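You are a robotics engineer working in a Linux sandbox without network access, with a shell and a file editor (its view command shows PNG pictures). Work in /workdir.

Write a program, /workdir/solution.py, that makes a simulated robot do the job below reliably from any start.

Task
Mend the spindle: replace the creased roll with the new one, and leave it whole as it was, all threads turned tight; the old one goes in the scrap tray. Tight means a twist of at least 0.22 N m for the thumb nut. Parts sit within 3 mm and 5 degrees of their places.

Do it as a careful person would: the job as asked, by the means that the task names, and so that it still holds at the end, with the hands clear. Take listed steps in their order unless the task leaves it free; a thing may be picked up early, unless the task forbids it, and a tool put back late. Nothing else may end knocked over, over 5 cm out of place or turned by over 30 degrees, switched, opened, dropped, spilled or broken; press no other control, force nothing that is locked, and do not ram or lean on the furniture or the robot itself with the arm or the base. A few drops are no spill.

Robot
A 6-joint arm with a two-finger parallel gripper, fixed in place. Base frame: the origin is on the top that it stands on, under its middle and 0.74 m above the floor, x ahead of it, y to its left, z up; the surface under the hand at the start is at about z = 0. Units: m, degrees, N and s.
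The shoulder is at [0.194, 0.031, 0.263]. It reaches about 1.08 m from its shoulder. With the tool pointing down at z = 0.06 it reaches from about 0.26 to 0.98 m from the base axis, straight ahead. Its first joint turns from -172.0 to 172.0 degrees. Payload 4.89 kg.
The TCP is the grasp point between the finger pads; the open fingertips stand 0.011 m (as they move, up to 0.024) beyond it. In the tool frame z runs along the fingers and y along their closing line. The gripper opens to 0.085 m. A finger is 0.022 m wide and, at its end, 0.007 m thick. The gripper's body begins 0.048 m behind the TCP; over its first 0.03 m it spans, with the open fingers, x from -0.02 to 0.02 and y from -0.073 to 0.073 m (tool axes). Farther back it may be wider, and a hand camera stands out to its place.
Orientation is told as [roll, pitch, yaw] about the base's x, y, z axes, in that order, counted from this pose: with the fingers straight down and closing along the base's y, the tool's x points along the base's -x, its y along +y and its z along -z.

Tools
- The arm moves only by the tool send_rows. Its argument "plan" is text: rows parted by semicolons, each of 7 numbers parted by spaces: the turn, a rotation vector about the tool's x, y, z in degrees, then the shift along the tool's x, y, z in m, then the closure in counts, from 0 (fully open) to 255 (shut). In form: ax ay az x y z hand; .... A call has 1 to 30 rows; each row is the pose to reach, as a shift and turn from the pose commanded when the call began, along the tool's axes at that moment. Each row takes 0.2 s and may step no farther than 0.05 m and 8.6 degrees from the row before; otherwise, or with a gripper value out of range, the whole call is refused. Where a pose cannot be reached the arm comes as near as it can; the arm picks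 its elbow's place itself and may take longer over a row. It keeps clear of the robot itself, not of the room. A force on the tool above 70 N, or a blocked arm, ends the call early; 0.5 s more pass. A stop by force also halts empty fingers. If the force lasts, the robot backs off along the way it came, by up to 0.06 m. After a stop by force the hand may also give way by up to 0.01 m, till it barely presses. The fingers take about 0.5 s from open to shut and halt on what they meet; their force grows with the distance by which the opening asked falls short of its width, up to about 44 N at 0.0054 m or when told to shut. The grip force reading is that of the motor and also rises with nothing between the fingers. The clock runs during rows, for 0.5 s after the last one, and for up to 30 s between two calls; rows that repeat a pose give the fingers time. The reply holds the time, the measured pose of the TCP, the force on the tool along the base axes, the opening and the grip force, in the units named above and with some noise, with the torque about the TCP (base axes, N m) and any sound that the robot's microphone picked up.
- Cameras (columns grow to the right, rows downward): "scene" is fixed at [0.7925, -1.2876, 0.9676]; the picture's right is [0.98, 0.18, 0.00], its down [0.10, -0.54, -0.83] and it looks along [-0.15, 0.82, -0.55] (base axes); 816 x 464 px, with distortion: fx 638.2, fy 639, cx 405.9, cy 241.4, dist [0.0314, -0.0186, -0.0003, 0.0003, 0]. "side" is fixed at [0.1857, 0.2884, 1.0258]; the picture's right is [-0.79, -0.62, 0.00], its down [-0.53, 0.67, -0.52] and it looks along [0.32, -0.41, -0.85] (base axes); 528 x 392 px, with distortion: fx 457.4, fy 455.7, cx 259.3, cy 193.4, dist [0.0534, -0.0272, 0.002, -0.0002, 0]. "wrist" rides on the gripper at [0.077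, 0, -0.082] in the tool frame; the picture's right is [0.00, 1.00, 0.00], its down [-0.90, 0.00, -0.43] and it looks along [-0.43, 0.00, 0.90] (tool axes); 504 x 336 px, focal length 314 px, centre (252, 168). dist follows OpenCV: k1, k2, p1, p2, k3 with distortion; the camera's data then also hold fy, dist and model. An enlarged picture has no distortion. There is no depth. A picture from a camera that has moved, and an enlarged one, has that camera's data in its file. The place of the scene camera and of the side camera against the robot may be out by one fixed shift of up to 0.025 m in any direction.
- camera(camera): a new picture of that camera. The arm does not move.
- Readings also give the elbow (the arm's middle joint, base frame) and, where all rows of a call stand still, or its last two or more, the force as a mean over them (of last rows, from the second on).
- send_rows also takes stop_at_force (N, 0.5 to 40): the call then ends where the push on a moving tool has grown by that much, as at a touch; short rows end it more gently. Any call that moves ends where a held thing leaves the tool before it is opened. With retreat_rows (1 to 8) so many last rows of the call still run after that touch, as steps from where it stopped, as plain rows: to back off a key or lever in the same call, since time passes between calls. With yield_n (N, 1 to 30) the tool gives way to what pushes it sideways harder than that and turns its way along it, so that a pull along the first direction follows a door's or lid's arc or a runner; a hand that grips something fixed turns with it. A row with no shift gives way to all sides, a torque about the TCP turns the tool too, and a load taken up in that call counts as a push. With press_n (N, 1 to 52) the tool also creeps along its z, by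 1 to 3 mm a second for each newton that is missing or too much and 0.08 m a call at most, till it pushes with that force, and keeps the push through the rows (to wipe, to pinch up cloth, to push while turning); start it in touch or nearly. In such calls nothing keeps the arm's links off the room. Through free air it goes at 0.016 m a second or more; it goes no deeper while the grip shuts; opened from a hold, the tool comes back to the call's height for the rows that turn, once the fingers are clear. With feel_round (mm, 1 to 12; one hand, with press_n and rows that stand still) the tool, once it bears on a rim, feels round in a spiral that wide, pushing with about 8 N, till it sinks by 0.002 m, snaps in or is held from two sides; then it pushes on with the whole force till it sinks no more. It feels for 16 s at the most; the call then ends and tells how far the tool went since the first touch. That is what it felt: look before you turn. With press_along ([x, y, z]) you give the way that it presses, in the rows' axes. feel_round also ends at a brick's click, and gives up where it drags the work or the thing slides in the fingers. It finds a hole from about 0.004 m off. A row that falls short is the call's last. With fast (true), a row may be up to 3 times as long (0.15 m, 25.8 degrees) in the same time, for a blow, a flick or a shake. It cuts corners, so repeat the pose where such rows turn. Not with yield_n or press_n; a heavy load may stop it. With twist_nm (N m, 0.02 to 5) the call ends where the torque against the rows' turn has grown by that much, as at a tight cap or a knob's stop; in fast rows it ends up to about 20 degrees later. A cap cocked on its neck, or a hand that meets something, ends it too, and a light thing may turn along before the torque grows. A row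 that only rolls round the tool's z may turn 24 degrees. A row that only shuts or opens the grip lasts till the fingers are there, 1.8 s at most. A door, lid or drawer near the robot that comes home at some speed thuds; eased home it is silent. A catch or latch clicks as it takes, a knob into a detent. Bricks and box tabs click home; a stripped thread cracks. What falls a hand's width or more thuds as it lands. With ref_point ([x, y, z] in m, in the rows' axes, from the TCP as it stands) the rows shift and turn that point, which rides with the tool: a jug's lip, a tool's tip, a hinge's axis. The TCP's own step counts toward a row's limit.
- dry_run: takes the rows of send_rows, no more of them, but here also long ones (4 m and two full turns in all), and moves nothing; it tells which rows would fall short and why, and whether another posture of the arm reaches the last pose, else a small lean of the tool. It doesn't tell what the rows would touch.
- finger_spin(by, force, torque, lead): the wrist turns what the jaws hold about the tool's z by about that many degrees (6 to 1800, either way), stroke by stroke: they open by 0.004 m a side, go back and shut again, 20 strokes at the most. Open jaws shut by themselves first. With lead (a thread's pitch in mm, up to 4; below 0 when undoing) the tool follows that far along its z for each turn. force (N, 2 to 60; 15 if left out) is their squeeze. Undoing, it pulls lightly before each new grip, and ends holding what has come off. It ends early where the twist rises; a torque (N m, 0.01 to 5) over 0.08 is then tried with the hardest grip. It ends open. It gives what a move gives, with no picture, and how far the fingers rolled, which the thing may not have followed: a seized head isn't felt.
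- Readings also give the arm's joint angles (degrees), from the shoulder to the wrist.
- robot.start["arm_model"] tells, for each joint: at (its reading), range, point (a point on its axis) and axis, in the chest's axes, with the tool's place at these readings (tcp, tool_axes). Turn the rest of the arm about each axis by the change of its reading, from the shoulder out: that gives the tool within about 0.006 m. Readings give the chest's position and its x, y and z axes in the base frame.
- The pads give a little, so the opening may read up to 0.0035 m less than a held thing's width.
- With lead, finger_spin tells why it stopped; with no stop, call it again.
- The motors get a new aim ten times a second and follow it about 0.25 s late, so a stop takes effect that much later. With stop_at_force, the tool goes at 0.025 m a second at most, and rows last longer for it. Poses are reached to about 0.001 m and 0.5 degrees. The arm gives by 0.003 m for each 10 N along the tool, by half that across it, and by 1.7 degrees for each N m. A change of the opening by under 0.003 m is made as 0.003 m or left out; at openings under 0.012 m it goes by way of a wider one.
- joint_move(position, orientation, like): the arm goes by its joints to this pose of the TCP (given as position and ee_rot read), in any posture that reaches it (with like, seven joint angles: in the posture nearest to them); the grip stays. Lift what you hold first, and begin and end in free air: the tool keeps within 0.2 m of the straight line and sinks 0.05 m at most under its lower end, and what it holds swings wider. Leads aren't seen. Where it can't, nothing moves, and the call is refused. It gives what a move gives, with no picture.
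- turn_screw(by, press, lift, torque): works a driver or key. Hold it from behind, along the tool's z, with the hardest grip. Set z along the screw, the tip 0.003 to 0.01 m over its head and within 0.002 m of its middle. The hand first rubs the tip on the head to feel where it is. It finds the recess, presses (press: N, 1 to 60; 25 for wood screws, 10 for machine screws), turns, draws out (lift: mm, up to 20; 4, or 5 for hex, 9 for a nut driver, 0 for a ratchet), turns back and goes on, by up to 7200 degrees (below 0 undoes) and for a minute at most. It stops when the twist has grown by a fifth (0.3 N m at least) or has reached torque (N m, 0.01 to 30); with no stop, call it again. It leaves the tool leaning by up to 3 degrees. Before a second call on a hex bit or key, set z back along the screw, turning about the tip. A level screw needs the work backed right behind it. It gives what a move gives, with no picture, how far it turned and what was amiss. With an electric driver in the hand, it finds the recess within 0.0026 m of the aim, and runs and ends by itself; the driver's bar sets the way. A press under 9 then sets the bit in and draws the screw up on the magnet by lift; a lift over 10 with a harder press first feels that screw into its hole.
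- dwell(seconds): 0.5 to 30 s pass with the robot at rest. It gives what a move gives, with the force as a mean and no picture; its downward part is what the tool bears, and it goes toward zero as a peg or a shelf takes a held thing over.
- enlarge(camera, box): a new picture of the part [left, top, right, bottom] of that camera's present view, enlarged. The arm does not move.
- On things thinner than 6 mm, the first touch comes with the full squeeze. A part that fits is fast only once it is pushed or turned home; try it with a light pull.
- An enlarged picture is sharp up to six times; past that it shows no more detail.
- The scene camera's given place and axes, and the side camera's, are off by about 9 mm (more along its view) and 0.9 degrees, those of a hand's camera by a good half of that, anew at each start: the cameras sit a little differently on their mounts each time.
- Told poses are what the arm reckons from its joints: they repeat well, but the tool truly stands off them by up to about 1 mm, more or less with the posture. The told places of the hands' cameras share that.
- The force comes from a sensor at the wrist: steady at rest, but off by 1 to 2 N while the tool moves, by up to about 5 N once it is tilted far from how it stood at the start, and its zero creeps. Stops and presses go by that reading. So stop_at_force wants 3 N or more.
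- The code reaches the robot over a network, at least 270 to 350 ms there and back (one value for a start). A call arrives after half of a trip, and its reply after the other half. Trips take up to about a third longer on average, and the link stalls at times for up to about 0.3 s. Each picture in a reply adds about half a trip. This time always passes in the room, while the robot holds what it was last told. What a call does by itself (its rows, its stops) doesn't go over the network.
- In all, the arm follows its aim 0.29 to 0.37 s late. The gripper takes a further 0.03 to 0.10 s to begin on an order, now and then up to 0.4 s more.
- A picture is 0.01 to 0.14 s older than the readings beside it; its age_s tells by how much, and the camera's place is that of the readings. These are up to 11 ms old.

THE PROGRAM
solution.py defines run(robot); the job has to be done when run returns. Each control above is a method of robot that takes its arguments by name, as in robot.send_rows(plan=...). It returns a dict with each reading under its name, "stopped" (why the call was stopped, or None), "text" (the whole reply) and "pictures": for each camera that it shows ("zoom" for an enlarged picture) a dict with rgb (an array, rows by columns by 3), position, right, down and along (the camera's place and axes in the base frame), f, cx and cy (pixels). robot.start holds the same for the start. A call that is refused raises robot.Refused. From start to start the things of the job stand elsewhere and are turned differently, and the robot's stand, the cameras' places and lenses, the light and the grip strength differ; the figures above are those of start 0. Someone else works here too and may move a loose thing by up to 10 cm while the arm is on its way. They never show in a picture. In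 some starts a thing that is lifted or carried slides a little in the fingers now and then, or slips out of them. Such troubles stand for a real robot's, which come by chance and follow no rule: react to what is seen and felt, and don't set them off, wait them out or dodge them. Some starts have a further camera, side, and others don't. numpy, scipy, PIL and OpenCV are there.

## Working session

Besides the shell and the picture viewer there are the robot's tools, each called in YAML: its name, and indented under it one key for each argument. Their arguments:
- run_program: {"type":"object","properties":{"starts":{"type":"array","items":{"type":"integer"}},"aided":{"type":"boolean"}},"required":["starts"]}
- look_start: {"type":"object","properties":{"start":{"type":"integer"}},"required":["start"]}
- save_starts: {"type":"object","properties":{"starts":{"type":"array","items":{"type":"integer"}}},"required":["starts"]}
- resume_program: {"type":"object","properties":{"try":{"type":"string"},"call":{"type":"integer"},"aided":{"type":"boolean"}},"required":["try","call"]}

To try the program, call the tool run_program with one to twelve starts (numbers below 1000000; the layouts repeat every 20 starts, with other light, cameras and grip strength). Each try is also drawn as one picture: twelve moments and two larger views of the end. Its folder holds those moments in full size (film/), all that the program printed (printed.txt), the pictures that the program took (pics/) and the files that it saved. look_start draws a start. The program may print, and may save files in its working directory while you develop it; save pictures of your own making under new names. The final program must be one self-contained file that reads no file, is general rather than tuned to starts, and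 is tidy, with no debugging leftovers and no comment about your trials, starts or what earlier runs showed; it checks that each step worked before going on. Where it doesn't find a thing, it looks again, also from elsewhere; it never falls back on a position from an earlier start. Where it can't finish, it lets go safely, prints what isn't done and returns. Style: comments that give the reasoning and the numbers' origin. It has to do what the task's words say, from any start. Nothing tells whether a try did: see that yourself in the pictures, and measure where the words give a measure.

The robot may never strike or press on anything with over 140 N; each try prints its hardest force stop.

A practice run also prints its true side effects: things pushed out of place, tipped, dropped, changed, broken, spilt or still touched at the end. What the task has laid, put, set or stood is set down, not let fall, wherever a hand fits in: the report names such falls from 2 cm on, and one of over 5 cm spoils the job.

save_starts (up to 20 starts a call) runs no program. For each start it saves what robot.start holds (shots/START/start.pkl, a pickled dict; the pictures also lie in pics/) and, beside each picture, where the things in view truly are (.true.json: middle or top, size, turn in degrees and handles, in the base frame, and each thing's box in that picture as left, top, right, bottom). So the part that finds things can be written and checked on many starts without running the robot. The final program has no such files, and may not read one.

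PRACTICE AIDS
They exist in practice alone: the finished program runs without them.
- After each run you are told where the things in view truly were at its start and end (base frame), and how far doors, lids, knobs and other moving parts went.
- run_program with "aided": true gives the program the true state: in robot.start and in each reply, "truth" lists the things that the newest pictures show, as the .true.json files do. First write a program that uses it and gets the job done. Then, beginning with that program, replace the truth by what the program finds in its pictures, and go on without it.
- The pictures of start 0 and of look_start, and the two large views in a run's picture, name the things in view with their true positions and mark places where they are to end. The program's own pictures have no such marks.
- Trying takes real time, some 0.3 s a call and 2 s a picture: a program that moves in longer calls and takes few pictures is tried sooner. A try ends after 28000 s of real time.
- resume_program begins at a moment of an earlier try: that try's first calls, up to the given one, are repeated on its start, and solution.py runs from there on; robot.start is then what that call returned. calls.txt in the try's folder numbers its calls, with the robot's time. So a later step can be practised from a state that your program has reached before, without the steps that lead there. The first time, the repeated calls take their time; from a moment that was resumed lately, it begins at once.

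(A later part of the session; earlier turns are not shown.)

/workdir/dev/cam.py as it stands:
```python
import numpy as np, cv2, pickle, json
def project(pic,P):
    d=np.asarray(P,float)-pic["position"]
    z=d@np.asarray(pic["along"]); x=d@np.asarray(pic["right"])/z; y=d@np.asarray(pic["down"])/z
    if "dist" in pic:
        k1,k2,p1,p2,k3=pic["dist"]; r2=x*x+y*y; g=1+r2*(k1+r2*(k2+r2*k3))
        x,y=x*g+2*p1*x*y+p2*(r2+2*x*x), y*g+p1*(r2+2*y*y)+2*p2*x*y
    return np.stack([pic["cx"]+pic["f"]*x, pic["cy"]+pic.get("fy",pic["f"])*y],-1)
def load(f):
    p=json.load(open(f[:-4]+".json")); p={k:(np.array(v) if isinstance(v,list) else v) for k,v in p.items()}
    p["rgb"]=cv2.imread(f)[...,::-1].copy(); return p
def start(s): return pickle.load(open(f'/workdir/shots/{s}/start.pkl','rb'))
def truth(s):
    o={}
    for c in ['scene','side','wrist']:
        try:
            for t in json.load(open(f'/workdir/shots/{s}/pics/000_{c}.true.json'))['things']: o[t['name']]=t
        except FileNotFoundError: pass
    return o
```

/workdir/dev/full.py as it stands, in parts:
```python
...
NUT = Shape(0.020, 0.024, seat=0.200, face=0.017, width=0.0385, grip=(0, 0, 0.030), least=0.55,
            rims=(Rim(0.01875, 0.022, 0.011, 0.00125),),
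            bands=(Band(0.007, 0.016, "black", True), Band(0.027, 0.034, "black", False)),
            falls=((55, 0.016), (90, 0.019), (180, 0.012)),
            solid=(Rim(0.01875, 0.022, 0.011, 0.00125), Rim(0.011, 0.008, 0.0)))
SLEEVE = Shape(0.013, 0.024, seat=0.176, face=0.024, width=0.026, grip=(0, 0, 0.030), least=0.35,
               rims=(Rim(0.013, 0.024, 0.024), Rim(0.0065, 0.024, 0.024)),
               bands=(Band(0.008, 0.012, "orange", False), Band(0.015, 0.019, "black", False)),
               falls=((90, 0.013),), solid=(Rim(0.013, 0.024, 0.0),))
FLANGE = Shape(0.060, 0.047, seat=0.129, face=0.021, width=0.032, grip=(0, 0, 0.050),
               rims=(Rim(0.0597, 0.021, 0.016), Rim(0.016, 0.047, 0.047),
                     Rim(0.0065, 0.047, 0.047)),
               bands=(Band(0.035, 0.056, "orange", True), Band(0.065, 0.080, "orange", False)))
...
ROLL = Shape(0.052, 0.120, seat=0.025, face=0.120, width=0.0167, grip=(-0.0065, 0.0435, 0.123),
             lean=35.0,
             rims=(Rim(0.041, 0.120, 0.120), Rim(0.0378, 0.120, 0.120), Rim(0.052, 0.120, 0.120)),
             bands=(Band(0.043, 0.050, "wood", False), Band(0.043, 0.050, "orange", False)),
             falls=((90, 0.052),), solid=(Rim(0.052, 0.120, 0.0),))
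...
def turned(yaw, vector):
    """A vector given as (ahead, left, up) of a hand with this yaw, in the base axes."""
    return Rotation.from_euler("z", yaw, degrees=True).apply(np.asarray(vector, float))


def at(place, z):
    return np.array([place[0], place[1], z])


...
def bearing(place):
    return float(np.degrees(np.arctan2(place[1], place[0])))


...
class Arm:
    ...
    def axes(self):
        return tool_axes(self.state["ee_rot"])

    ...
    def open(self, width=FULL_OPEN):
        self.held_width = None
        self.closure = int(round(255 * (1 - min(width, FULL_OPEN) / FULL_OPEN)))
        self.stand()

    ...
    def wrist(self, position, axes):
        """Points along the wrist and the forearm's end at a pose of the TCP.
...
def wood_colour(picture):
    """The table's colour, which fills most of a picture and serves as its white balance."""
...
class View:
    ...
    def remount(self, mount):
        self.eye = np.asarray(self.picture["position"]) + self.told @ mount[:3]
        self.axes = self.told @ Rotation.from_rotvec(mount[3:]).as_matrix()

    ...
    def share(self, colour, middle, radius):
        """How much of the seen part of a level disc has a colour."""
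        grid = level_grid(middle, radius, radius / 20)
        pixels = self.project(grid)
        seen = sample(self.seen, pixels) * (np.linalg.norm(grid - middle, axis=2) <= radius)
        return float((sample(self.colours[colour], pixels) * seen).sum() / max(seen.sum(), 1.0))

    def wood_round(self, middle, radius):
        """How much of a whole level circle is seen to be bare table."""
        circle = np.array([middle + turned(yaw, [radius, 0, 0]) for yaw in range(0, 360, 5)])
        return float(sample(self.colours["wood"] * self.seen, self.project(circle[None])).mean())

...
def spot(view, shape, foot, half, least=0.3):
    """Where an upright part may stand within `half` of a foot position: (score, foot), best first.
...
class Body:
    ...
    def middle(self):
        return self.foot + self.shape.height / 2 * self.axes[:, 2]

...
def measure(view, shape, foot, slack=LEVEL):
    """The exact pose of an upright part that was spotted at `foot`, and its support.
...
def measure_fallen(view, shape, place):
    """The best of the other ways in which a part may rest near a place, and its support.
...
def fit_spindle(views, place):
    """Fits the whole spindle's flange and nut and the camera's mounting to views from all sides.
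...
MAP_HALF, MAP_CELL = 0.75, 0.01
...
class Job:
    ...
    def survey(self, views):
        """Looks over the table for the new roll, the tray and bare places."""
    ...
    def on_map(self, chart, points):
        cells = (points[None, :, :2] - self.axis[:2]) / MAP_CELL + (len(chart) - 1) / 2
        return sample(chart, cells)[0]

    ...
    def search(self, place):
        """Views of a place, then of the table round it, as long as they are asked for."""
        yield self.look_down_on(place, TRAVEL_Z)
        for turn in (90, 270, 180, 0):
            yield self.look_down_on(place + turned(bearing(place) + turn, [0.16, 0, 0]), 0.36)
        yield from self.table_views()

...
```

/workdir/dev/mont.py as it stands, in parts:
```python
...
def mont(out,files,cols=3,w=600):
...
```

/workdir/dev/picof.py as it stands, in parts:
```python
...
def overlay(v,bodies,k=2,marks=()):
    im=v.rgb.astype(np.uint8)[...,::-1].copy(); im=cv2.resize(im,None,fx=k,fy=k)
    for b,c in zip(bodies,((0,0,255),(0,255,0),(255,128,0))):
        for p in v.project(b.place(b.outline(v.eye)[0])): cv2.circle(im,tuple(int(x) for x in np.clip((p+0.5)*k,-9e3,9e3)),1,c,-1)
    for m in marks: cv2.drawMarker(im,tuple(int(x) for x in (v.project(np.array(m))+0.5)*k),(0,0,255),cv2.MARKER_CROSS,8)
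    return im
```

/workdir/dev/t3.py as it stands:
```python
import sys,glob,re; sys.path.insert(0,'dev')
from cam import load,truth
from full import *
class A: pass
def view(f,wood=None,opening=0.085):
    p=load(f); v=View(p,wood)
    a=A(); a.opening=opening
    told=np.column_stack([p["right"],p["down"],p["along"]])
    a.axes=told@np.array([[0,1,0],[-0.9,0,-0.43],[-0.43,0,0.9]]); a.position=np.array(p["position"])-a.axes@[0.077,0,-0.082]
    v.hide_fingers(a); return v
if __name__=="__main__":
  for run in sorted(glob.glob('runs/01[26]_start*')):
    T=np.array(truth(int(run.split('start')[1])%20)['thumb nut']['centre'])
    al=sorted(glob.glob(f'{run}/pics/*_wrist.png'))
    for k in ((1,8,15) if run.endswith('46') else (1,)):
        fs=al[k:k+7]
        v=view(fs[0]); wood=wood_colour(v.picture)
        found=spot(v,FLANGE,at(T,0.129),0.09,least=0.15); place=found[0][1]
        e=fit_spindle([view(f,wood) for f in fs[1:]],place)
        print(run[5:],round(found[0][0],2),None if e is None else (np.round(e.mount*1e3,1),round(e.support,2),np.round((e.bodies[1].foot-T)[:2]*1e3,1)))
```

```bash
cd /workdir; dev/T 043_start108 043_start111; ls runs/042_start108/pics | grep png | sed -n '/^1[5-9]/,$p' | tr '\n' ' '; echo; ls runs/042_start111/pics | grep png | sed -n '/^1[2-9]/,$p' | tr '\n' ' '; cat dev/mont.py; sed -n 115,140p runs/042_start111/calls.txt | tr '\n' ';'
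```

```text
== 043_start108
[245] fastened True torque 0.35
   feel_round: 1
== 043_start111
[113] SLID creased roll [ 31.6 -43.9  54.7   1. ] -> [ 28.3 -44.6  58.3   4. ] z 0.117 t 404.2 held since 396.9
[115] SLID creased roll [ 28.3 -44.6  58.3   4. ] -> [ 28.4 -44.7  58.2   1. ] z 0.118 t 408.4 held since 396.9
[249] fastened True torque 0.34
   feel_round: 2
152_wrist.png 156_wrist.png 164_wrist.png 166_wrist.png 167_zoom.png 175_wrist.png 178_wrist.png 182_wrist.png 191_wrist.png 192_zoom.png 194_wrist.png 195_zoom.png 203_wrist.png 204_zoom.png 207_wrist.png 208_zoom.png 215_wrist.png 217_wrist.png 220_wrist.png 222_wrist.png 223_zoom.png 224_zoom.png 225_zoom.png 226_zoom.png 227_zoom.png 228_zoom.png 229_zoom.png 230_zoom.png 231_zoom.png 232_zoom.png 234_wrist.png 235_zoom.png 236_zoom.png 237_zoom.png 238_zoom.png 240_wrist.png 241_zoom.png 242_zoom.png 243_zoom.png 245_zoom.png 246_zoom.png 247_zoom.png 249_wrist.png 250_zoom.png 251_zoom.png 252_zoom.png 253_zoom.png 254_zoom.png 255_zoom.png 256_zoom.png 257_zoom.png 258_zoom.png 259_zoom.png 261_wrist.png 262_zoom.png 263_zoom.png 264_zoom.png 265_zoom.png 266_zoom.png 267_zoom.png 268_zoom.png 269_zoom.png 271_zoom.png 272_zoom.png 274_wrist.png 275_zoom.png 276_zoom.png 277_zoom.png 278_zoom.png 279_zoom.png 280_zoom.png 281_zoom.png 282_zoom.png 283_zoom.png 284_zoom.png 285_zoom.png 286_zoom.png 
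123_wrist.png 129_wrist.png 136_wrist.png 138_wrist.png 139_zoom.png 146_wrist.png 150_wrist.png 157_wrist.png 159_wrist.png 160_zoom.png 161_zoom.png 162_zoom.png 164_zoom.png 165_zoom.png 166_zoom.png 167_zoom.png 168_zoom.png 169_zoom.png 170_zoom.png 172_wrist.png 173_zoom.png 174_zoom.png 176_wrist.png 177_zoom.png 178_zoom.png 181_wrist.png 182_zoom.png 183_zoom.png 184_zoom.png 185_zoom.png 187_wrist.png 189_wrist.png 191_wrist.png 192_zoom.png 193_zoom.png 194_zoom.png 195_zoom.png 197_wrist.png 198_zoom.png 199_zoom.png 202_wrist.png 203_zoom.png 204_zoom.png 205_zoom.png 206_zoom.png 207_zoom.png 208_zoom.png 209_zoom.png 210_zoom.png 211_zoom.png 212_zoom.png 214_wrist.png 215_zoom.png 216_zoom.png 217_zoom.png 218_zoom.png 219_zoom.png 220_zoom.png 221_zoom.png 222_zoom.png 225_wrist.png 227_wrist.png 228_zoom.png 229_zoom.png import sys,cv2,numpy as np
def mont(out,files,cols=3,w=600):
    ims=[]
    for f in files:
        im=cv2.imread(f) if isinstance(f,str) else f
        h=int(w*2/3); k=min(w/im.shape[1],h/im.shape[0])
        im=cv2.resize(im,None,fx=k,fy=k,interpolation=cv2.INTER_AREA if k<1 else cv2.INTER_CUBIC)
        c=np.zeros((h,w,3),np.uint8); c[:min(h,im.shape[0]),:min(w,im.shape[1])]=im[:h,:w]
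        if isinstance(f,str): cv2.putText(c,f.split('/')[-1][:-4],(4,16),0,0.5,(0,255,0),1)
        ims.append(c)
    while len(ims)%cols: ims.append(np.zeros_like(ims[0]))
    cv2.imwrite(out,np.vstack([np.hstack(ims[i:i+cols]) for i in range(0,len(ims),cols)]))
if __name__=="__main__":
    mont('/workdir/m.png',sys.argv[3:],int(sys.argv[1]),int(sys.argv[2]))
115 408.2 s send_rows;116 411.5 s send_rows;117 414.4 s send_rows;118 414.7 s camera;119 418.1 s send_rows;120 418.4 s camera;121 418.9 s enlarge;122 419.4 s dry_run;123 419.7 s dry_run;124 421.1 s send_rows;125 423.4 s send_rows;126 429.5 s send_rows;127 429.9 s camera;128 434.2 s send_rows;129 435.7 s send_rows;130 437.4 s send_rows;131 437.8 s camera;132 438.3 s dry_run;133 438.6 s dry_run;134 441.3 s send_rows;135 442.8 s send_rows;136 444.0 s send_rows;137 446.5 s send_rows;138 446.8 s camera;139 449.2 s send_rows;140 449.5 s camera;
```

```bash
cd /workdir/runs/042_start108/pics; python3 /workdir/dev/mont.py 4 400 207_wrist.png 208_zoom.png 215_wrist.png 217_wrist.png 220_wrist.png 222_wrist.png 223_zoom.png 225_zoom.png 227_zoom.png 234_wrist.png 235_zoom.png 237_zoom.png 240_wrist.png 249_wrist.png 261_wrist.png 274_wrist.png
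```

```text
(no output)
```

View /workdir/m.png

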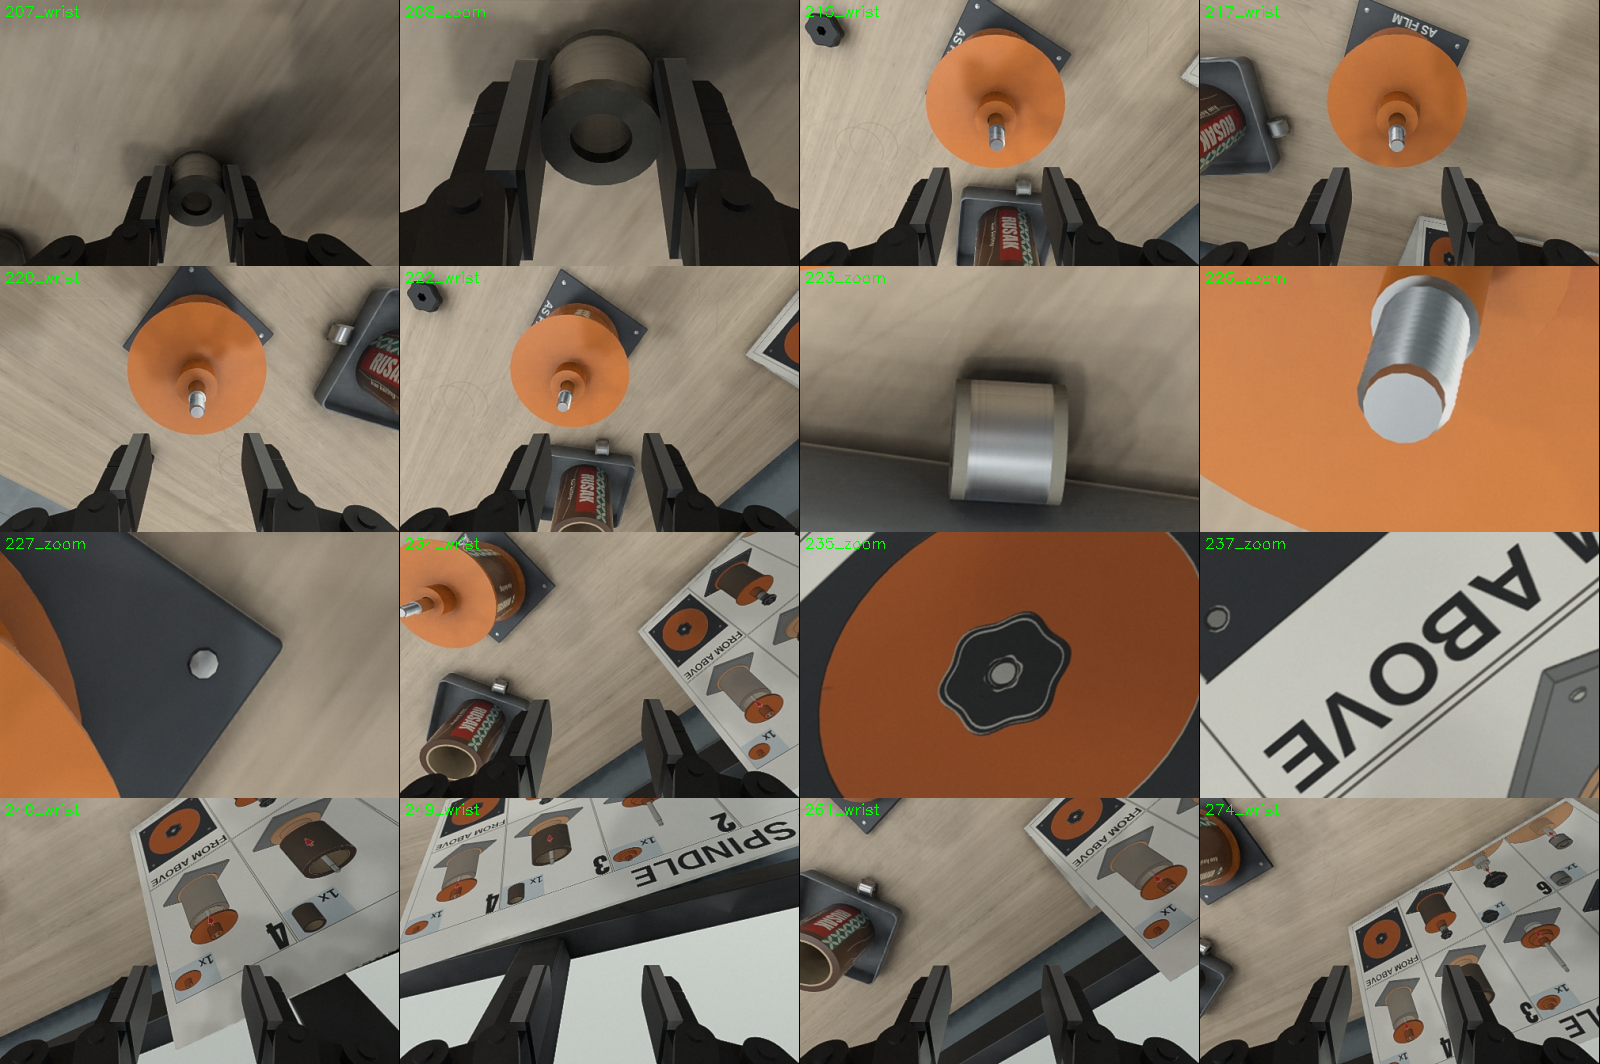

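```bash
cd /workdir/runs/042_start111/pics; python3 /workdir/dev/mont.py 4 400 138_wrist.png 139_zoom.png 146_wrist.png 150_wrist.png 157_wrist.png 159_wrist.png 172_wrist.png 176_wrist.png; python3 - <<'E'
import json
for n in ("146","150","157","159"):
    d=json.load(open(f"{n}_wrist.json")); print(n,d.get("position"),d.get("along"))
E
ls ../film; cd /workdir; grep -h -B1 -A1 "EXC in .* Lost" runs/*/log.txt | grep -v EXC | grep "send_rows" | wc -l
```

```text
146 [0.4721, -0.2667, 0.2057] [0.792, -0.3636, -0.4904]
150 [0.4729, -0.2662, 0.1471] [0.7888, -0.3651, -0.4945]
157 [0.4604, -0.2588, 0.3908] [0.3797, -0.2171, -0.8992]
159 [0.5176, -0.1423, 0.4424] [0.4128, -0.1106, -0.9041]
00_0s.png
01_17s.png
02_37s.png
03_52s.png
04_194s.png
05_257s.png
06_300s.png
07_335s.png
08_381s.png
09_430s.png
10_506s.png
11_545s.png
0
```

View /workdir/m.png

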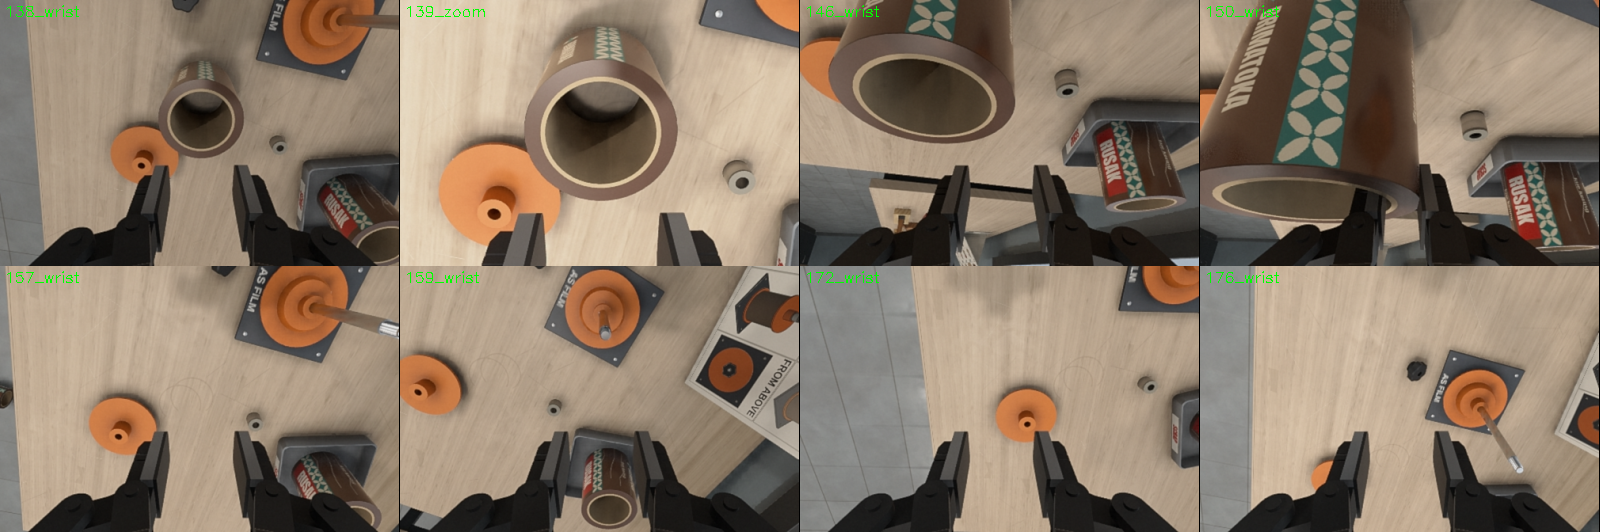

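```bash
cd /workdir; cat > dev/t21.py <<'E'
import glob,re
for f in sorted(glob.glob('runs/*/log.txt')):
    L=open(f).read().split('\n')
    for i,l in enumerate(L):
        if 'left the tool' in l and '  . ' in l:
            prev=[x for x in L[:i] if '  . ' in x][-1]
            g=lambda x:re.search(r' t ([\d.]+) (\[.*?\])',x).groups()
            what=[x for x in L[:i] if re.match(r'\[\d+\] (park|scrap|stack|screw_on|pick|take_nut)',x)][-1]
            nxt=[x for x in L[i:i+60] if 'recognise' in x or 'locate' in x]
            print(f[5:-8],what.split('] ')[1][:22],g(prev),'->',g(l),'|',(re.sub(r'^.*err','err',nxt[0])[:50] if nxt else ''))
E
python3 dev/t21.py; ls -d runs/*/log.txt | wc -l
```

```text
011_start1 park brake sleeve ('369.8', '[0.523, -0.1135, 0.2057]') -> ('373.3', '[0.5229, -0.1132, 0.2515]') | 
012_start1 park upper flange ('445.5', '[0.5725, -0.5223, 0.1309]') -> ('447.7', '[0.5726, -0.523, 0.097]') | 
012_start1 stack upper flange ('638.2', '[0.5788, -0.5203, 0.2777]') -> ('641.2', '[0.5459, -0.2844, 0.2768]') | 
016_start43 park brake sleeve ('336.1', '[0.7086, -0.2393, 0.27]') -> ('342.8', '[0.709, -0.2396, 0.1238]') | 
016_start43 park upper flange ('398.6', '[0.2479, -0.3095, 0.1443]') -> ('401.9', '[0.248, -0.3092, 0.0819]') | 
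020_start43 stack new roll ('454.1', '[0.5876, -0.3735, 0.1235]') -> ('457.1', '[0.5873, -0.3736, 0.2571]') | err [ 0.6  0.2 -0.5] tilt 0 yaw 105.0
021_start53 stack new roll ('441.4', '[0.6192, 0.1759, 0.123]') -> ('444.4', '[0.619, 0.1764, 0.2625]') | err [ 0.7  0.8 -0.3] tilt 0 yaw 92.0
021_start53 stack upper flange ('535.4', '[0.7717, -0.0302, 0.0498]') -> ('539.9', '[0.6111, 0.0797, 0.288]') | 
021_start53 stack upper flange ('571.7', '[0.6594, 0.047, 0.0501]') -> ('574.7', '[0.6593, 0.0471, 0.2039]') | err [ 0.2  0.1 -0.1] tilt 0 yaw 5.0
021_start53 stack brake sleeve ('697.4', '[0.5402, 0.39, 0.0297]') -> ('700.8', '[0.54, 0.3898, 0.195]') | err [ 0.1 -0.1 -0.3] tilt 180 yaw 46.0
021_start60 park brake sleeve ('307.3', '[0.5588, -0.1489, 0.2465]') -> ('309.9', '[0.3584, -0.2487, 0.2288]') | 
033_start68 stack upper flange ('593.3', '[0.7788, 0.0308, 0.0508]') -> ('596.3', '[0.779, 0.031, 0.1827]') | err [ 0.5 -0.1 -0.5] tilt 0 yaw -44.0
033_start71 park brake sleeve ('303.8', '[0.5576, -0.1483, 0.2462]') -> ('308.4', '[0.6992, -0.2774, 0.2688]') | err [ 1.564e+02  1.353e+02 -1.000e-01] tilt 90 yaw
033_start71 stack brake sleeve ('638.0', '[0.679, -0.3784, 0.0305]') -> ('644.0', '[0.6116, -0.2525, 0.2677]') | err [-0.6  0.1  0. ] tilt 0 yaw -76.0
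033_start72 park upper flange ('359.3', '[0.449, 0.2893, 0.2655]') -> ('363.7', '[0.7711, 0.0694, 0.0777]') | err [-0.5 -0.2 -0.5] tilt 0 yaw -5.0
035_start79 park upper flange ('361.9', '[0.7591, -0.1598, 0.073]') -> ('365.2', '[0.7591, -0.1598, 0.0729]') | err [-0.3 -1.1 -0.5] tilt 0 yaw -40.0
035_start80 stack brake sleeve ('593.4', '[0.4185, -0.2683, 0.0298]') -> ('597.5', '[0.4174, -0.2686, 0.2366]') | err [-0.9 -0.   0. ] tilt 0 yaw 27.0
035_start83 screw_on thumb nut ('626.5', '[0.379, -0.42, 0.0302]') -> ('631.0', '[0.437, -0.3132, 0.2677]') | err [ 1.1 -0.7  0. ] tilt 0 yaw -43.0
035_start85 park brake sleeve ('323.7', '[0.2186, 0.4167, 0.2467]') -> ('327.3', '[0.4275, 0.5072, 0.0525]') | err [-0.4  0.1 -0. ] tilt 90 yaw 94.0
037_start78 park brake sleeve ('632.7', '[0.6567, -0.0525, 0.0294]') -> ('635.9', '[0.6563, -0.0522, 0.1952]') | err [-0.3  0.4  0. ] tilt 0 yaw -22.0
037_start78 park thumb nut ('829.9', '[0.6548, -0.1257, 0.0304]') -> ('833.6', '[0.6464, -0.1398, 0.2678]') | err [-1.3  2.5 -1. ] tilt 177 yaw -78.0
038_start78 park brake sleeve ('610.2', '[0.441, -0.3189, 0.0297]') -> ('614.4', '[0.5176, -0.2255, 0.2678]') | err [ 0.  -0.2  0. ] tilt 180 yaw 158.0
038_start78 park thumb nut ('744.9', '[0.6621, -0.05, 0.0279]') -> ('748.2', '[0.6616, -0.0499, 0.2058]') | err [29.5 79.7 -0. ] tilt 0 yaw -13.0
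039_start78 park upper flange ('368.0', '[0.5226, -0.113, 0.2662]') -> ('372.1', '[0.615, -0.4729, 0.0983]') | err [ 0.2  0.1 -0.5] tilt 0 yaw -53.0
039_start78 park thumb nut ('734.5', '[0.581, -0.338, 0.0284]') -> ('738.0', '[0.5821, -0.3363, 0.2643]') | err [-5.   2.6 -1. ] tilt 179 yaw 179.0
040_start89 park upper flange ('361.9', '[0.5224, -0.2538, 0.2662]') -> ('365.6', '[0.7628, -0.1338, 0.0718]') | err [ 0.2 -0.1 -0.5] tilt 0 yaw -34.0
040_start91 park brake sleeve ('306.4', '[0.5578, -0.1478, 0.2061]') -> ('313.1', '[0.5579, -0.1476, 0.2475]') | err [ 0.2  1.3 -1.3] tilt 0 yaw -45.0
040_start94 scrap creased roll ('407.2', '[0.4949, -0.222, 0.1484]') -> ('415.0', '[0.4944, -0.2215, 0.2874]') | err [ 0.8  0.4 -0.6] tilt 0 yaw -3.0
040_start95 stack upper flange ('531.1', '[0.1447, 0.5928, 0.0503]') -> ('534.2', '[0.1445, 0.5925, 0.1718]') | err [ 0.7  0.1 -0.5] tilt 0 yaw 40.0
81
```

```bash
cd /workdir; cat dev/x5.py dev/x4.py dev/picof.py dev/ed.py; ls runs/042_start108/pics | grep png | head -n 24 | tr '\n' ' '; cat runs/042_start108/pics/274_wrist.json; sed -n 178,198p runs/042_start108/calls.txt | tr '\n' ';'
```

```text
# experiment: each small part is first put down behind the spindle, to try the leaning fetch
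_cr,_pp=Job.cramped,Job.parking_place
_done=set(); _next=[]
def _cramped(j,t):
    if t.shape in (NUT,SLEEVE) and t.name not in _done:
        _done.add(t.name); _next.append(np.array([0.648,-0.052,0]) if t.shape is SLEEVE else np.array([0.65,-0.05,0])); return True
    c=_cr(j,t); j.robot.say("cramped",t.name,c); return c
def _place(j,t): return _next.pop() if _next else _pp(j,t)
Job.cramped,Job.parking_place=_cramped,_place
def run(robot):
    arm=Arm(robot); axis=np.array([0.523,-0.113,0])
    for k in (6,):
        p=np.array([0.611,-0.243,0.038])
        for _ in range(20): p[:2]+=(axis-arm.wrist(p,hand_axes(-20,0))[k])[:2]
        print(k,np.round(p,3))
        yaw=-100
        arm.open(0.044)
        arm.travel(at(p,0.31),yaw)
        for z in (0.07,0.05,0.044,0.040,0.036,0.033):
            r=robot.send_rows(plan=arm.plan([(arm.position+(at(p,z)-arm.position)*(i+1)/12,arm.axes) for i in range(12)]),stop_at_force=4); arm.state=r
            print(z,r["position"],r["ft_force"],r["stopped"],"leant" in r["text"])
            if r["stopped"] or "leant" in r["text"]: break
        arm.follow([(at(p,0.31),yaw,0)])
import glob,re,sys,numpy as np
sys.path.insert(0,'/workdir/dev')
from t3 import *
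def calls(run):
    """call number -> picture file (camera/enlarge calls, in order, skipping pictures that moves return)"""
    return None
def mount_of(run):
    m=re.search(r'calibrate \[([^\]]*)\]',open(f'runs/{run}/log.txt').read()); return np.array(m.group(1).split(),float)/1e3
def pose_at(run,n):
    last=None
    for l in open(f'runs/{run}/log.txt'):
        m=re.match(r'\[(\d+)\]   \. .* t [0-9.]+ (\[.*?\]) (\[.*?\]) F.* op ([0-9.]+)',l)
        if m and int(m.group(1))<=n: last=(np.array(eval(m.group(2))),tool_axes(eval(m.group(3))),float(m.group(4)))
    return last
def pics_at(run,n):
    """wrist and zoom pictures taken at the pose that the arm had at hook call n"""
    pos,axes,op=pose_at(run,n); eye=pos+axes@[0.077,0,-0.082]; out=[]
    for f in sorted(glob.glob(f'runs/{run}/pics/*.json')):
        if 'scene' in f or 'side' in f or 'true' in f: continue
        p=json.load(open(f))
        out.append((np.linalg.norm(np.array(p['position'])-eye),f[:-5]+'.png'))
    d=min(out)[0]
    return [f for e,f in out if e<d+0.0004]
def V(run,n,k=0):
    f=pics_at(run,n)[k]; pos,axes,op=pose_at(run,n)
    wood=wood_colour(load(sorted(glob.glob(f'runs/{run}/pics/*wrist.png'))[1]))
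    v=view(f,wood,op); v.remount(mount_of(run)); return v
import json
def overlay(v,bodies,k=2,marks=()):
    im=v.rgb.astype(np.uint8)[...,::-1].copy(); im=cv2.resize(im,None,fx=k,fy=k)
    for b,c in zip(bodies,((0,0,255),(0,255,0),(255,128,0))):
        for p in v.project(b.place(b.outline(v.eye)[0])): cv2.circle(im,tuple(int(x) for x in np.clip((p+0.5)*k,-9e3,9e3)),1,c,-1)
    for m in marks: cv2.drawMarker(im,tuple(int(x) for x in (v.project(np.array(m))+0.5)*k),(0,0,255),cv2.MARKER_CROSS,8)
    return im
def sub(p,pairs):
    s=open(p).read()
    for a,b in pairs:
        assert s.count(a)==1,(p,a,s.count(a))
        s=s.replace(a,b)
    open(p,'w').write(s)
def between(p,a,b,new):
    s=open(p).read(); i=s.index(a); j=s.index(b,i); open(p,'w').write(s[:i]+new+s[j:])
A,B,C,J='dev/a_head.py','dev/b_arm.py','dev/c_see.py','dev/d_job.py'
000_scene.png 000_side.png 000_wrist.png 002_wrist.png 005_wrist.png 007_wrist.png 010_wrist.png 012_wrist.png 015_wrist.png 017_wrist.png 020_wrist.png 022_wrist.png 025_wrist.png 033_wrist.png 034_zoom.png 038_wrist.png 039_zoom.png 050_scene.png 057_wrist.png 058_zoom.png 064_wrist.png 065_zoom.png 072_wrist.png 073_zoom.png {"position": [0.4148, 0.1347, 0.4415], "right": [-0.3008, 0.9537, -0.0056], "down": [0.8611, 0.2741, 0.4282], "along": [0.4099, 0.124, -0.9037], "f": 313.5, "cx": 252.0, "cy": 168.0, "age_s": 0.047}178 571.3 s send_rows;179 571.7 s camera;180 572.1 s enlarge;181 576.3 s send_rows;182 578.0 s send_rows;183 578.3 s camera;184 578.8 s enlarge;185 579.3 s dry_run;186 579.7 s dry_run;187 583.4 s send_rows;188 584.9 s send_rows;189 587.7 s send_rows;190 589.6 s send_rows;191 590.0 s camera;192 594.3 s send_rows;193 594.6 s camera;194 601.0 s send_rows;195 601.4 s camera;196 605.8 s send_rows;197 606.2 s camera;198 606.7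 s enlarge;
```

```bash
cd /workdir; cat dev/t3.py; cat > dev/t22.py <<'E'
import sys,glob,json,pickle; sys.path.insert(0,'/workdir/dev')
from t3 import *
from mont import mont
from types import SimpleNamespace as NS
def job_of(run):
    fs=sorted(glob.glob(f'runs/{run}/pics/*wrist.png'))[1:11]
    wood=wood_colour(load(fs[0]))
    views=[view(f,wood,0.085) for f in fs]
    j=Job(NS(start={})); j.wood=wood
    pl=spot(views[0],FLANGE,at(views[0].eye+0.28*views[0].axes[:,2],FLANGE.seat),0.15,least=0.15)[0][1]
    ex=fit_spindle(views[1:7],pl); j.mount=ex.mount; j.axis=at(ex.bodies[1].foot,0)
    for t in (j.nut,j.sleeve,j.flange,j.old): t.foot=at(j.axis,t.shape.seat)
    j.table_views=lambda: iter(views[7:])
    j.survey(views[:7]); del j.table_views
    return j,views
if __name__=="__main__":
    import multiprocessing as mp
    def one(run):
        j,views=job_of(run)
        im=np.zeros((*j.room.shape,3),np.uint8); im[j.room>0]=(90,90,90); im[j.bare>0]=(120,170,200); im[j.room>0.1]+=np.uint8(40)
        im=cv2.resize(im,None,fx=4,fy=4,interpolation=cv2.INTER_NEAREST)
        P=lambda p:tuple(int(v) for v in ((np.array(p[:2])-j.axis[:2])/MAP_CELL+75.5)*4)
        cv2.circle(im,P((0,0)),12,(255,0,0),-1)
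        for k,(reach,turn) in enumerate(((0.36,-25),(0.62,-22),(0.66,8),(0.45,30),(0.72,30),(0.72,-50),(0.4,-60))):
            cv2.circle(im,P(turned(bearing(j.axis)+turn,[reach,0,0])),6,(0,200,0) if k<3 else (0,0,255),-1)
        im=im[::-1].copy(); cv2.putText(im,run,(5,20),0,0.7,(255,255,255),2)
        return im
    with mp.Pool(6) as p: ims=p.map(one,sys.argv[1:])
    cv2.imwrite('m.png',np.vstack([np.hstack([cv2.resize(i,(400,400)) for i in ims[k:k+4]]) for k in range(0,len(ims),4)]))
E
nproc; python3 dev/t22.py $(cd runs; ls -d 042_*)
```

```text
import sys,glob,re; sys.path.insert(0,'dev')
from cam import load,truth
from full import *
class A: pass
def view(f,wood=None,opening=0.085):
    p=load(f); v=View(p,wood)
    a=A(); a.opening=opening
    told=np.column_stack([p["right"],p["down"],p["along"]])
    a.axes=told@np.array([[0,1,0],[-0.9,0,-0.43],[-0.43,0,0.9]]); a.position=np.array(p["position"])-a.axes@[0.077,0,-0.082]
    v.hide_fingers(a); return v
if __name__=="__main__":
  for run in sorted(glob.glob('runs/01[26]_start*')):
    T=np.array(truth(int(run.split('start')[1])%20)['thumb nut']['centre'])
    al=sorted(glob.glob(f'{run}/pics/*_wrist.png'))
    for k in ((1,8,15) if run.endswith('46') else (1,)):
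        fs=al[k:k+7]
        v=view(fs[0]); wood=wood_colour(v.picture)
        found=spot(v,FLANGE,at(T,0.129),0.09,least=0.15); place=found[0][1]
        e=fit_spindle([view(f,wood) for f in fs[1:]],place)
        print(run[5:],round(found[0][0],2),None if e is None else (np.round(e.mount*1e3,1),round(e.support,2),np.round((e.bodies[1].foot-T)[:2]*1e3,1)))
2
```

View /workdir/m.png

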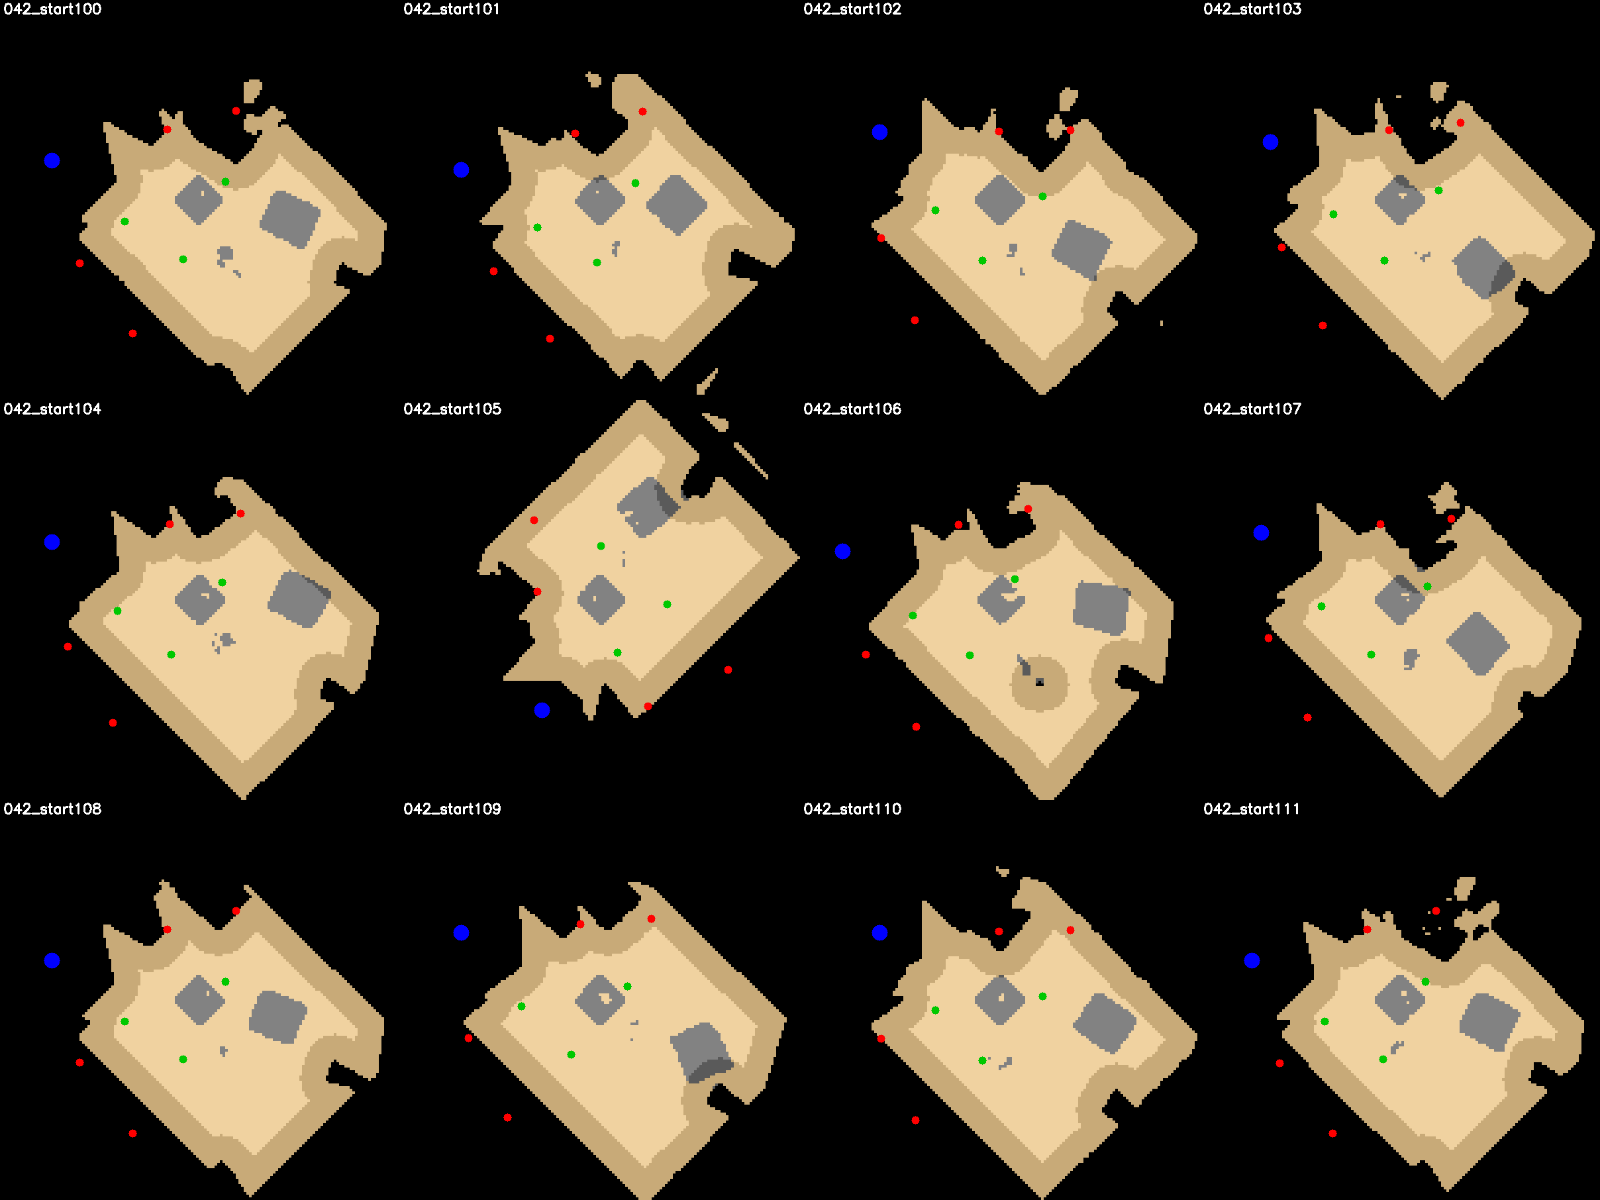

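```bash
cd /workdir; cat > dev/t23.py <<'E'
import sys,glob; sys.path.insert(0,'/workdir/dev')
from t22 import *
run,shape,first=sys.argv[1],{"s":SLEEVE,"n":NUT,"r":ROLL}[sys.argv[2]],int(sys.argv[3])
j,_=job_of(run)
fs=[f for f in sorted(glob.glob(f'runs/{run}/pics/*.png')) if int(f.split('/')[-1][:3])>=first and 'scene' not in f]
i=0; ims=[]
from picof import overlay
while i<len(fs):
    if 'wrist' in fs[i]: w=view(fs[i],j.wood,shape.width+0.018); w.remount(j.mount); i+=1; continue
    if i+1>=len(fs) or 'wrist' in fs[i+1]: i+=1; continue
    a,b=(view(f,j.wood,shape.width+0.018) for f in fs[i:i+2]); a.remount(j.mount); b.remount(j.mount)
    p=a.picture; h,wd=a.rgb.shape[:2]; ray=a.axes@[(wd/2-p["cx"])/p["f"],(h/2-p["cy"])/p["f"],1]
    foot=at(a.eye+ray*(shape.face-a.eye[2])/ray[2],0)
    body,s=measure(a,shape,foot); fb,s2=measure_fallen(b,shape,foot)
    print(fs[i][-12:-9],np.round(foot,3),f"up {s:.2f} fallen {s2:.2f} wood {w.wood_round(fb.middle,shape.size+0.004):.2f} room {j.on_map(j.room,foot[None])[0]:.2f} bare {j.on_map(j.bare,fb.middle[None])[0]:.2f} inner wood {b.share('wood',fb.middle,shape.radius):.2f}",np.round(fb.middle,3),flush=True)
    ims.append(overlay(b,[fb],1)); i+=2
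mont('m.png',ims,6,260)
E
python3 dev/t23.py 042_start108 s 222
```

```text
223 [ 0.731 -0.153  0.   ] up 0.28 fallen 0.95 wood 0.50 room 0.29 bare 0.02 inner wood 0.39 [ 0.75  -0.155  0.013]
225 [ 0.647 -0.2    0.   ] up 0.18 fallen 0.36 wood 0.02 room 0.32 bare 0.02 inner wood 0.02 [ 0.642 -0.193  0.013]
227 [ 0.555 -0.064  0.   ] up 0.10 fallen 0.51 wood 0.55 room 0.20 bare 0.00 inner wood 0.01 [ 0.556 -0.062  0.013]
229 [ 0.473 -0.15   0.   ] up 0.08 fallen 0.51 wood 0.43 room 0.23 bare 0.00 inner wood 0.01 [ 0.471 -0.147  0.013]
231 [ 0.737 -0.232  0.   ] up 0.10 fallen 0.30 wood 0.20 room 0.35 bare 0.00 inner wood 0.08 [ 0.745 -0.228  0.013]
235 [0.615 0.177 0.   ] up 0.19 fallen 0.30 wood 0.00 room 0.00 bare 0.00 inner wood 0.00 [0.599 0.183 0.014]
237 [0.685 0.219 0.   ] up 0.44 fallen 0.44 wood 0.00 room 0.00 bare 0.00 inner wood 0.00 [0.691 0.211 0.012]
241 [0.63  0.119 0.   ] up 0.17 fallen 0.33 wood 0.45 room 0.00 bare 0.00 inner wood 0.00 [0.634 0.121 0.013]
243 [0.719 0.254 0.   ] up 0.18 fallen 0.39 wood 0.47 room 0.00 bare 0.00 inner wood 0.27 [0.711 0.261 0.013]
246 [0.665 0.262 0.   ] up 0.07 fallen 0.33 wood 0.31 room 0.00 bare 0.00 inner wood 0.00 [0.656 0.258 0.013]
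250 [0.514 0.468 0.   ] up 0.17 fallen 0.35 wood 0.00 room 0.00 bare 0.00 inner wood 0.00 [0.517 0.464 0.013]
252 [0.44  0.489 0.   ] up 0.17 fallen 0.40 wood 0.00 room 0.00 bare 0.00 inner wood 0.00 [0.437 0.491 0.013]
254 [0.436 0.546 0.   ] up 0.14 fallen 0.26 wood 0.00 room 0.00 bare 0.00 inner wood 0.00 [0.434 0.533 0.013]
256 [0.731 0.115 0.   ] up 0.08 fallen 0.33 wood 0.38 room 0.07 bare 0.06 inner wood 0.00 [0.721 0.119 0.013]
258 [0.742 0.165 0.   ] up 0.13 fallen 0.54 wood 0.34 room 0.05 bare 0.06 inner wood 0.02 [0.753 0.162 0.013]
262 [0.777 0.369 0.   ] up 0.26 fallen 0.42 wood 0.04 room 0.00 bare 0.00 inner wood 0.02 [0.794 0.366 0.012]
264 [0.67  0.193 0.   ] up 0.24 fallen 0.49 wood 0.19 room 0.00 bare 0.00 inner wood 0.00 [0.681 0.189 0.013]
266 [ 0.644 -0.146  0.   ] up 0.09 fallen 0.41 wood 0.54 room 0.27 bare 0.00 inner wood 0.00 [ 0.644 -0.144  0.013]
268 [0.628 0.121 0.   ] up 0.11 fallen 0.49 wood 0.57 room 0.00 bare 0.00 inner wood 0.01 [0.629 0.12  0.013]
271 [ 0.794 -0.109  0.   ] up 0.23 fallen 0.30 wood 0.44 room 0.24 bare 0.01 inner wood 0.02 [ 0.789 -0.111  0.013]
275 [0.624 0.167 0.   ] up 0.22 fallen 0.38 wood 0.00 room 0.00 bare 0.00 inner wood 0.00 [0.633 0.152 0.013]
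277 [0.525 0.34  0.   ] up 0.27 fallen 0.54 wood 0.00 room 0.00 bare 0.00 inner wood 0.00 [0.532 0.339 0.013]
279 [0.576 0.276 0.   ] up 0.24 fallen 0.38 wood 0.07 room 0.00 bare 0.00 inner wood 0.00 [0.57  0.263 0.012]
281 [ 0.629 -0.118  0.   ] up 0.08 fallen 0.55 wood 0.46 room 0.24 bare 0.00 inner wood 0.01 [ 0.639 -0.142  0.012]
283 [ 0.551 -0.058  0.   ] up 0.07 fallen 0.47 wood 0.53 room 0.19 bare 0.00 inner wood 0.01 [ 0.555 -0.058  0.013]
285 [ 0.785 -0.108  0.   ] up 0.07 fallen 0.38 wood 0.09 room 0.25 bare 0.01 inner wood 0.00 [ 0.784 -0.122  0.013]
```

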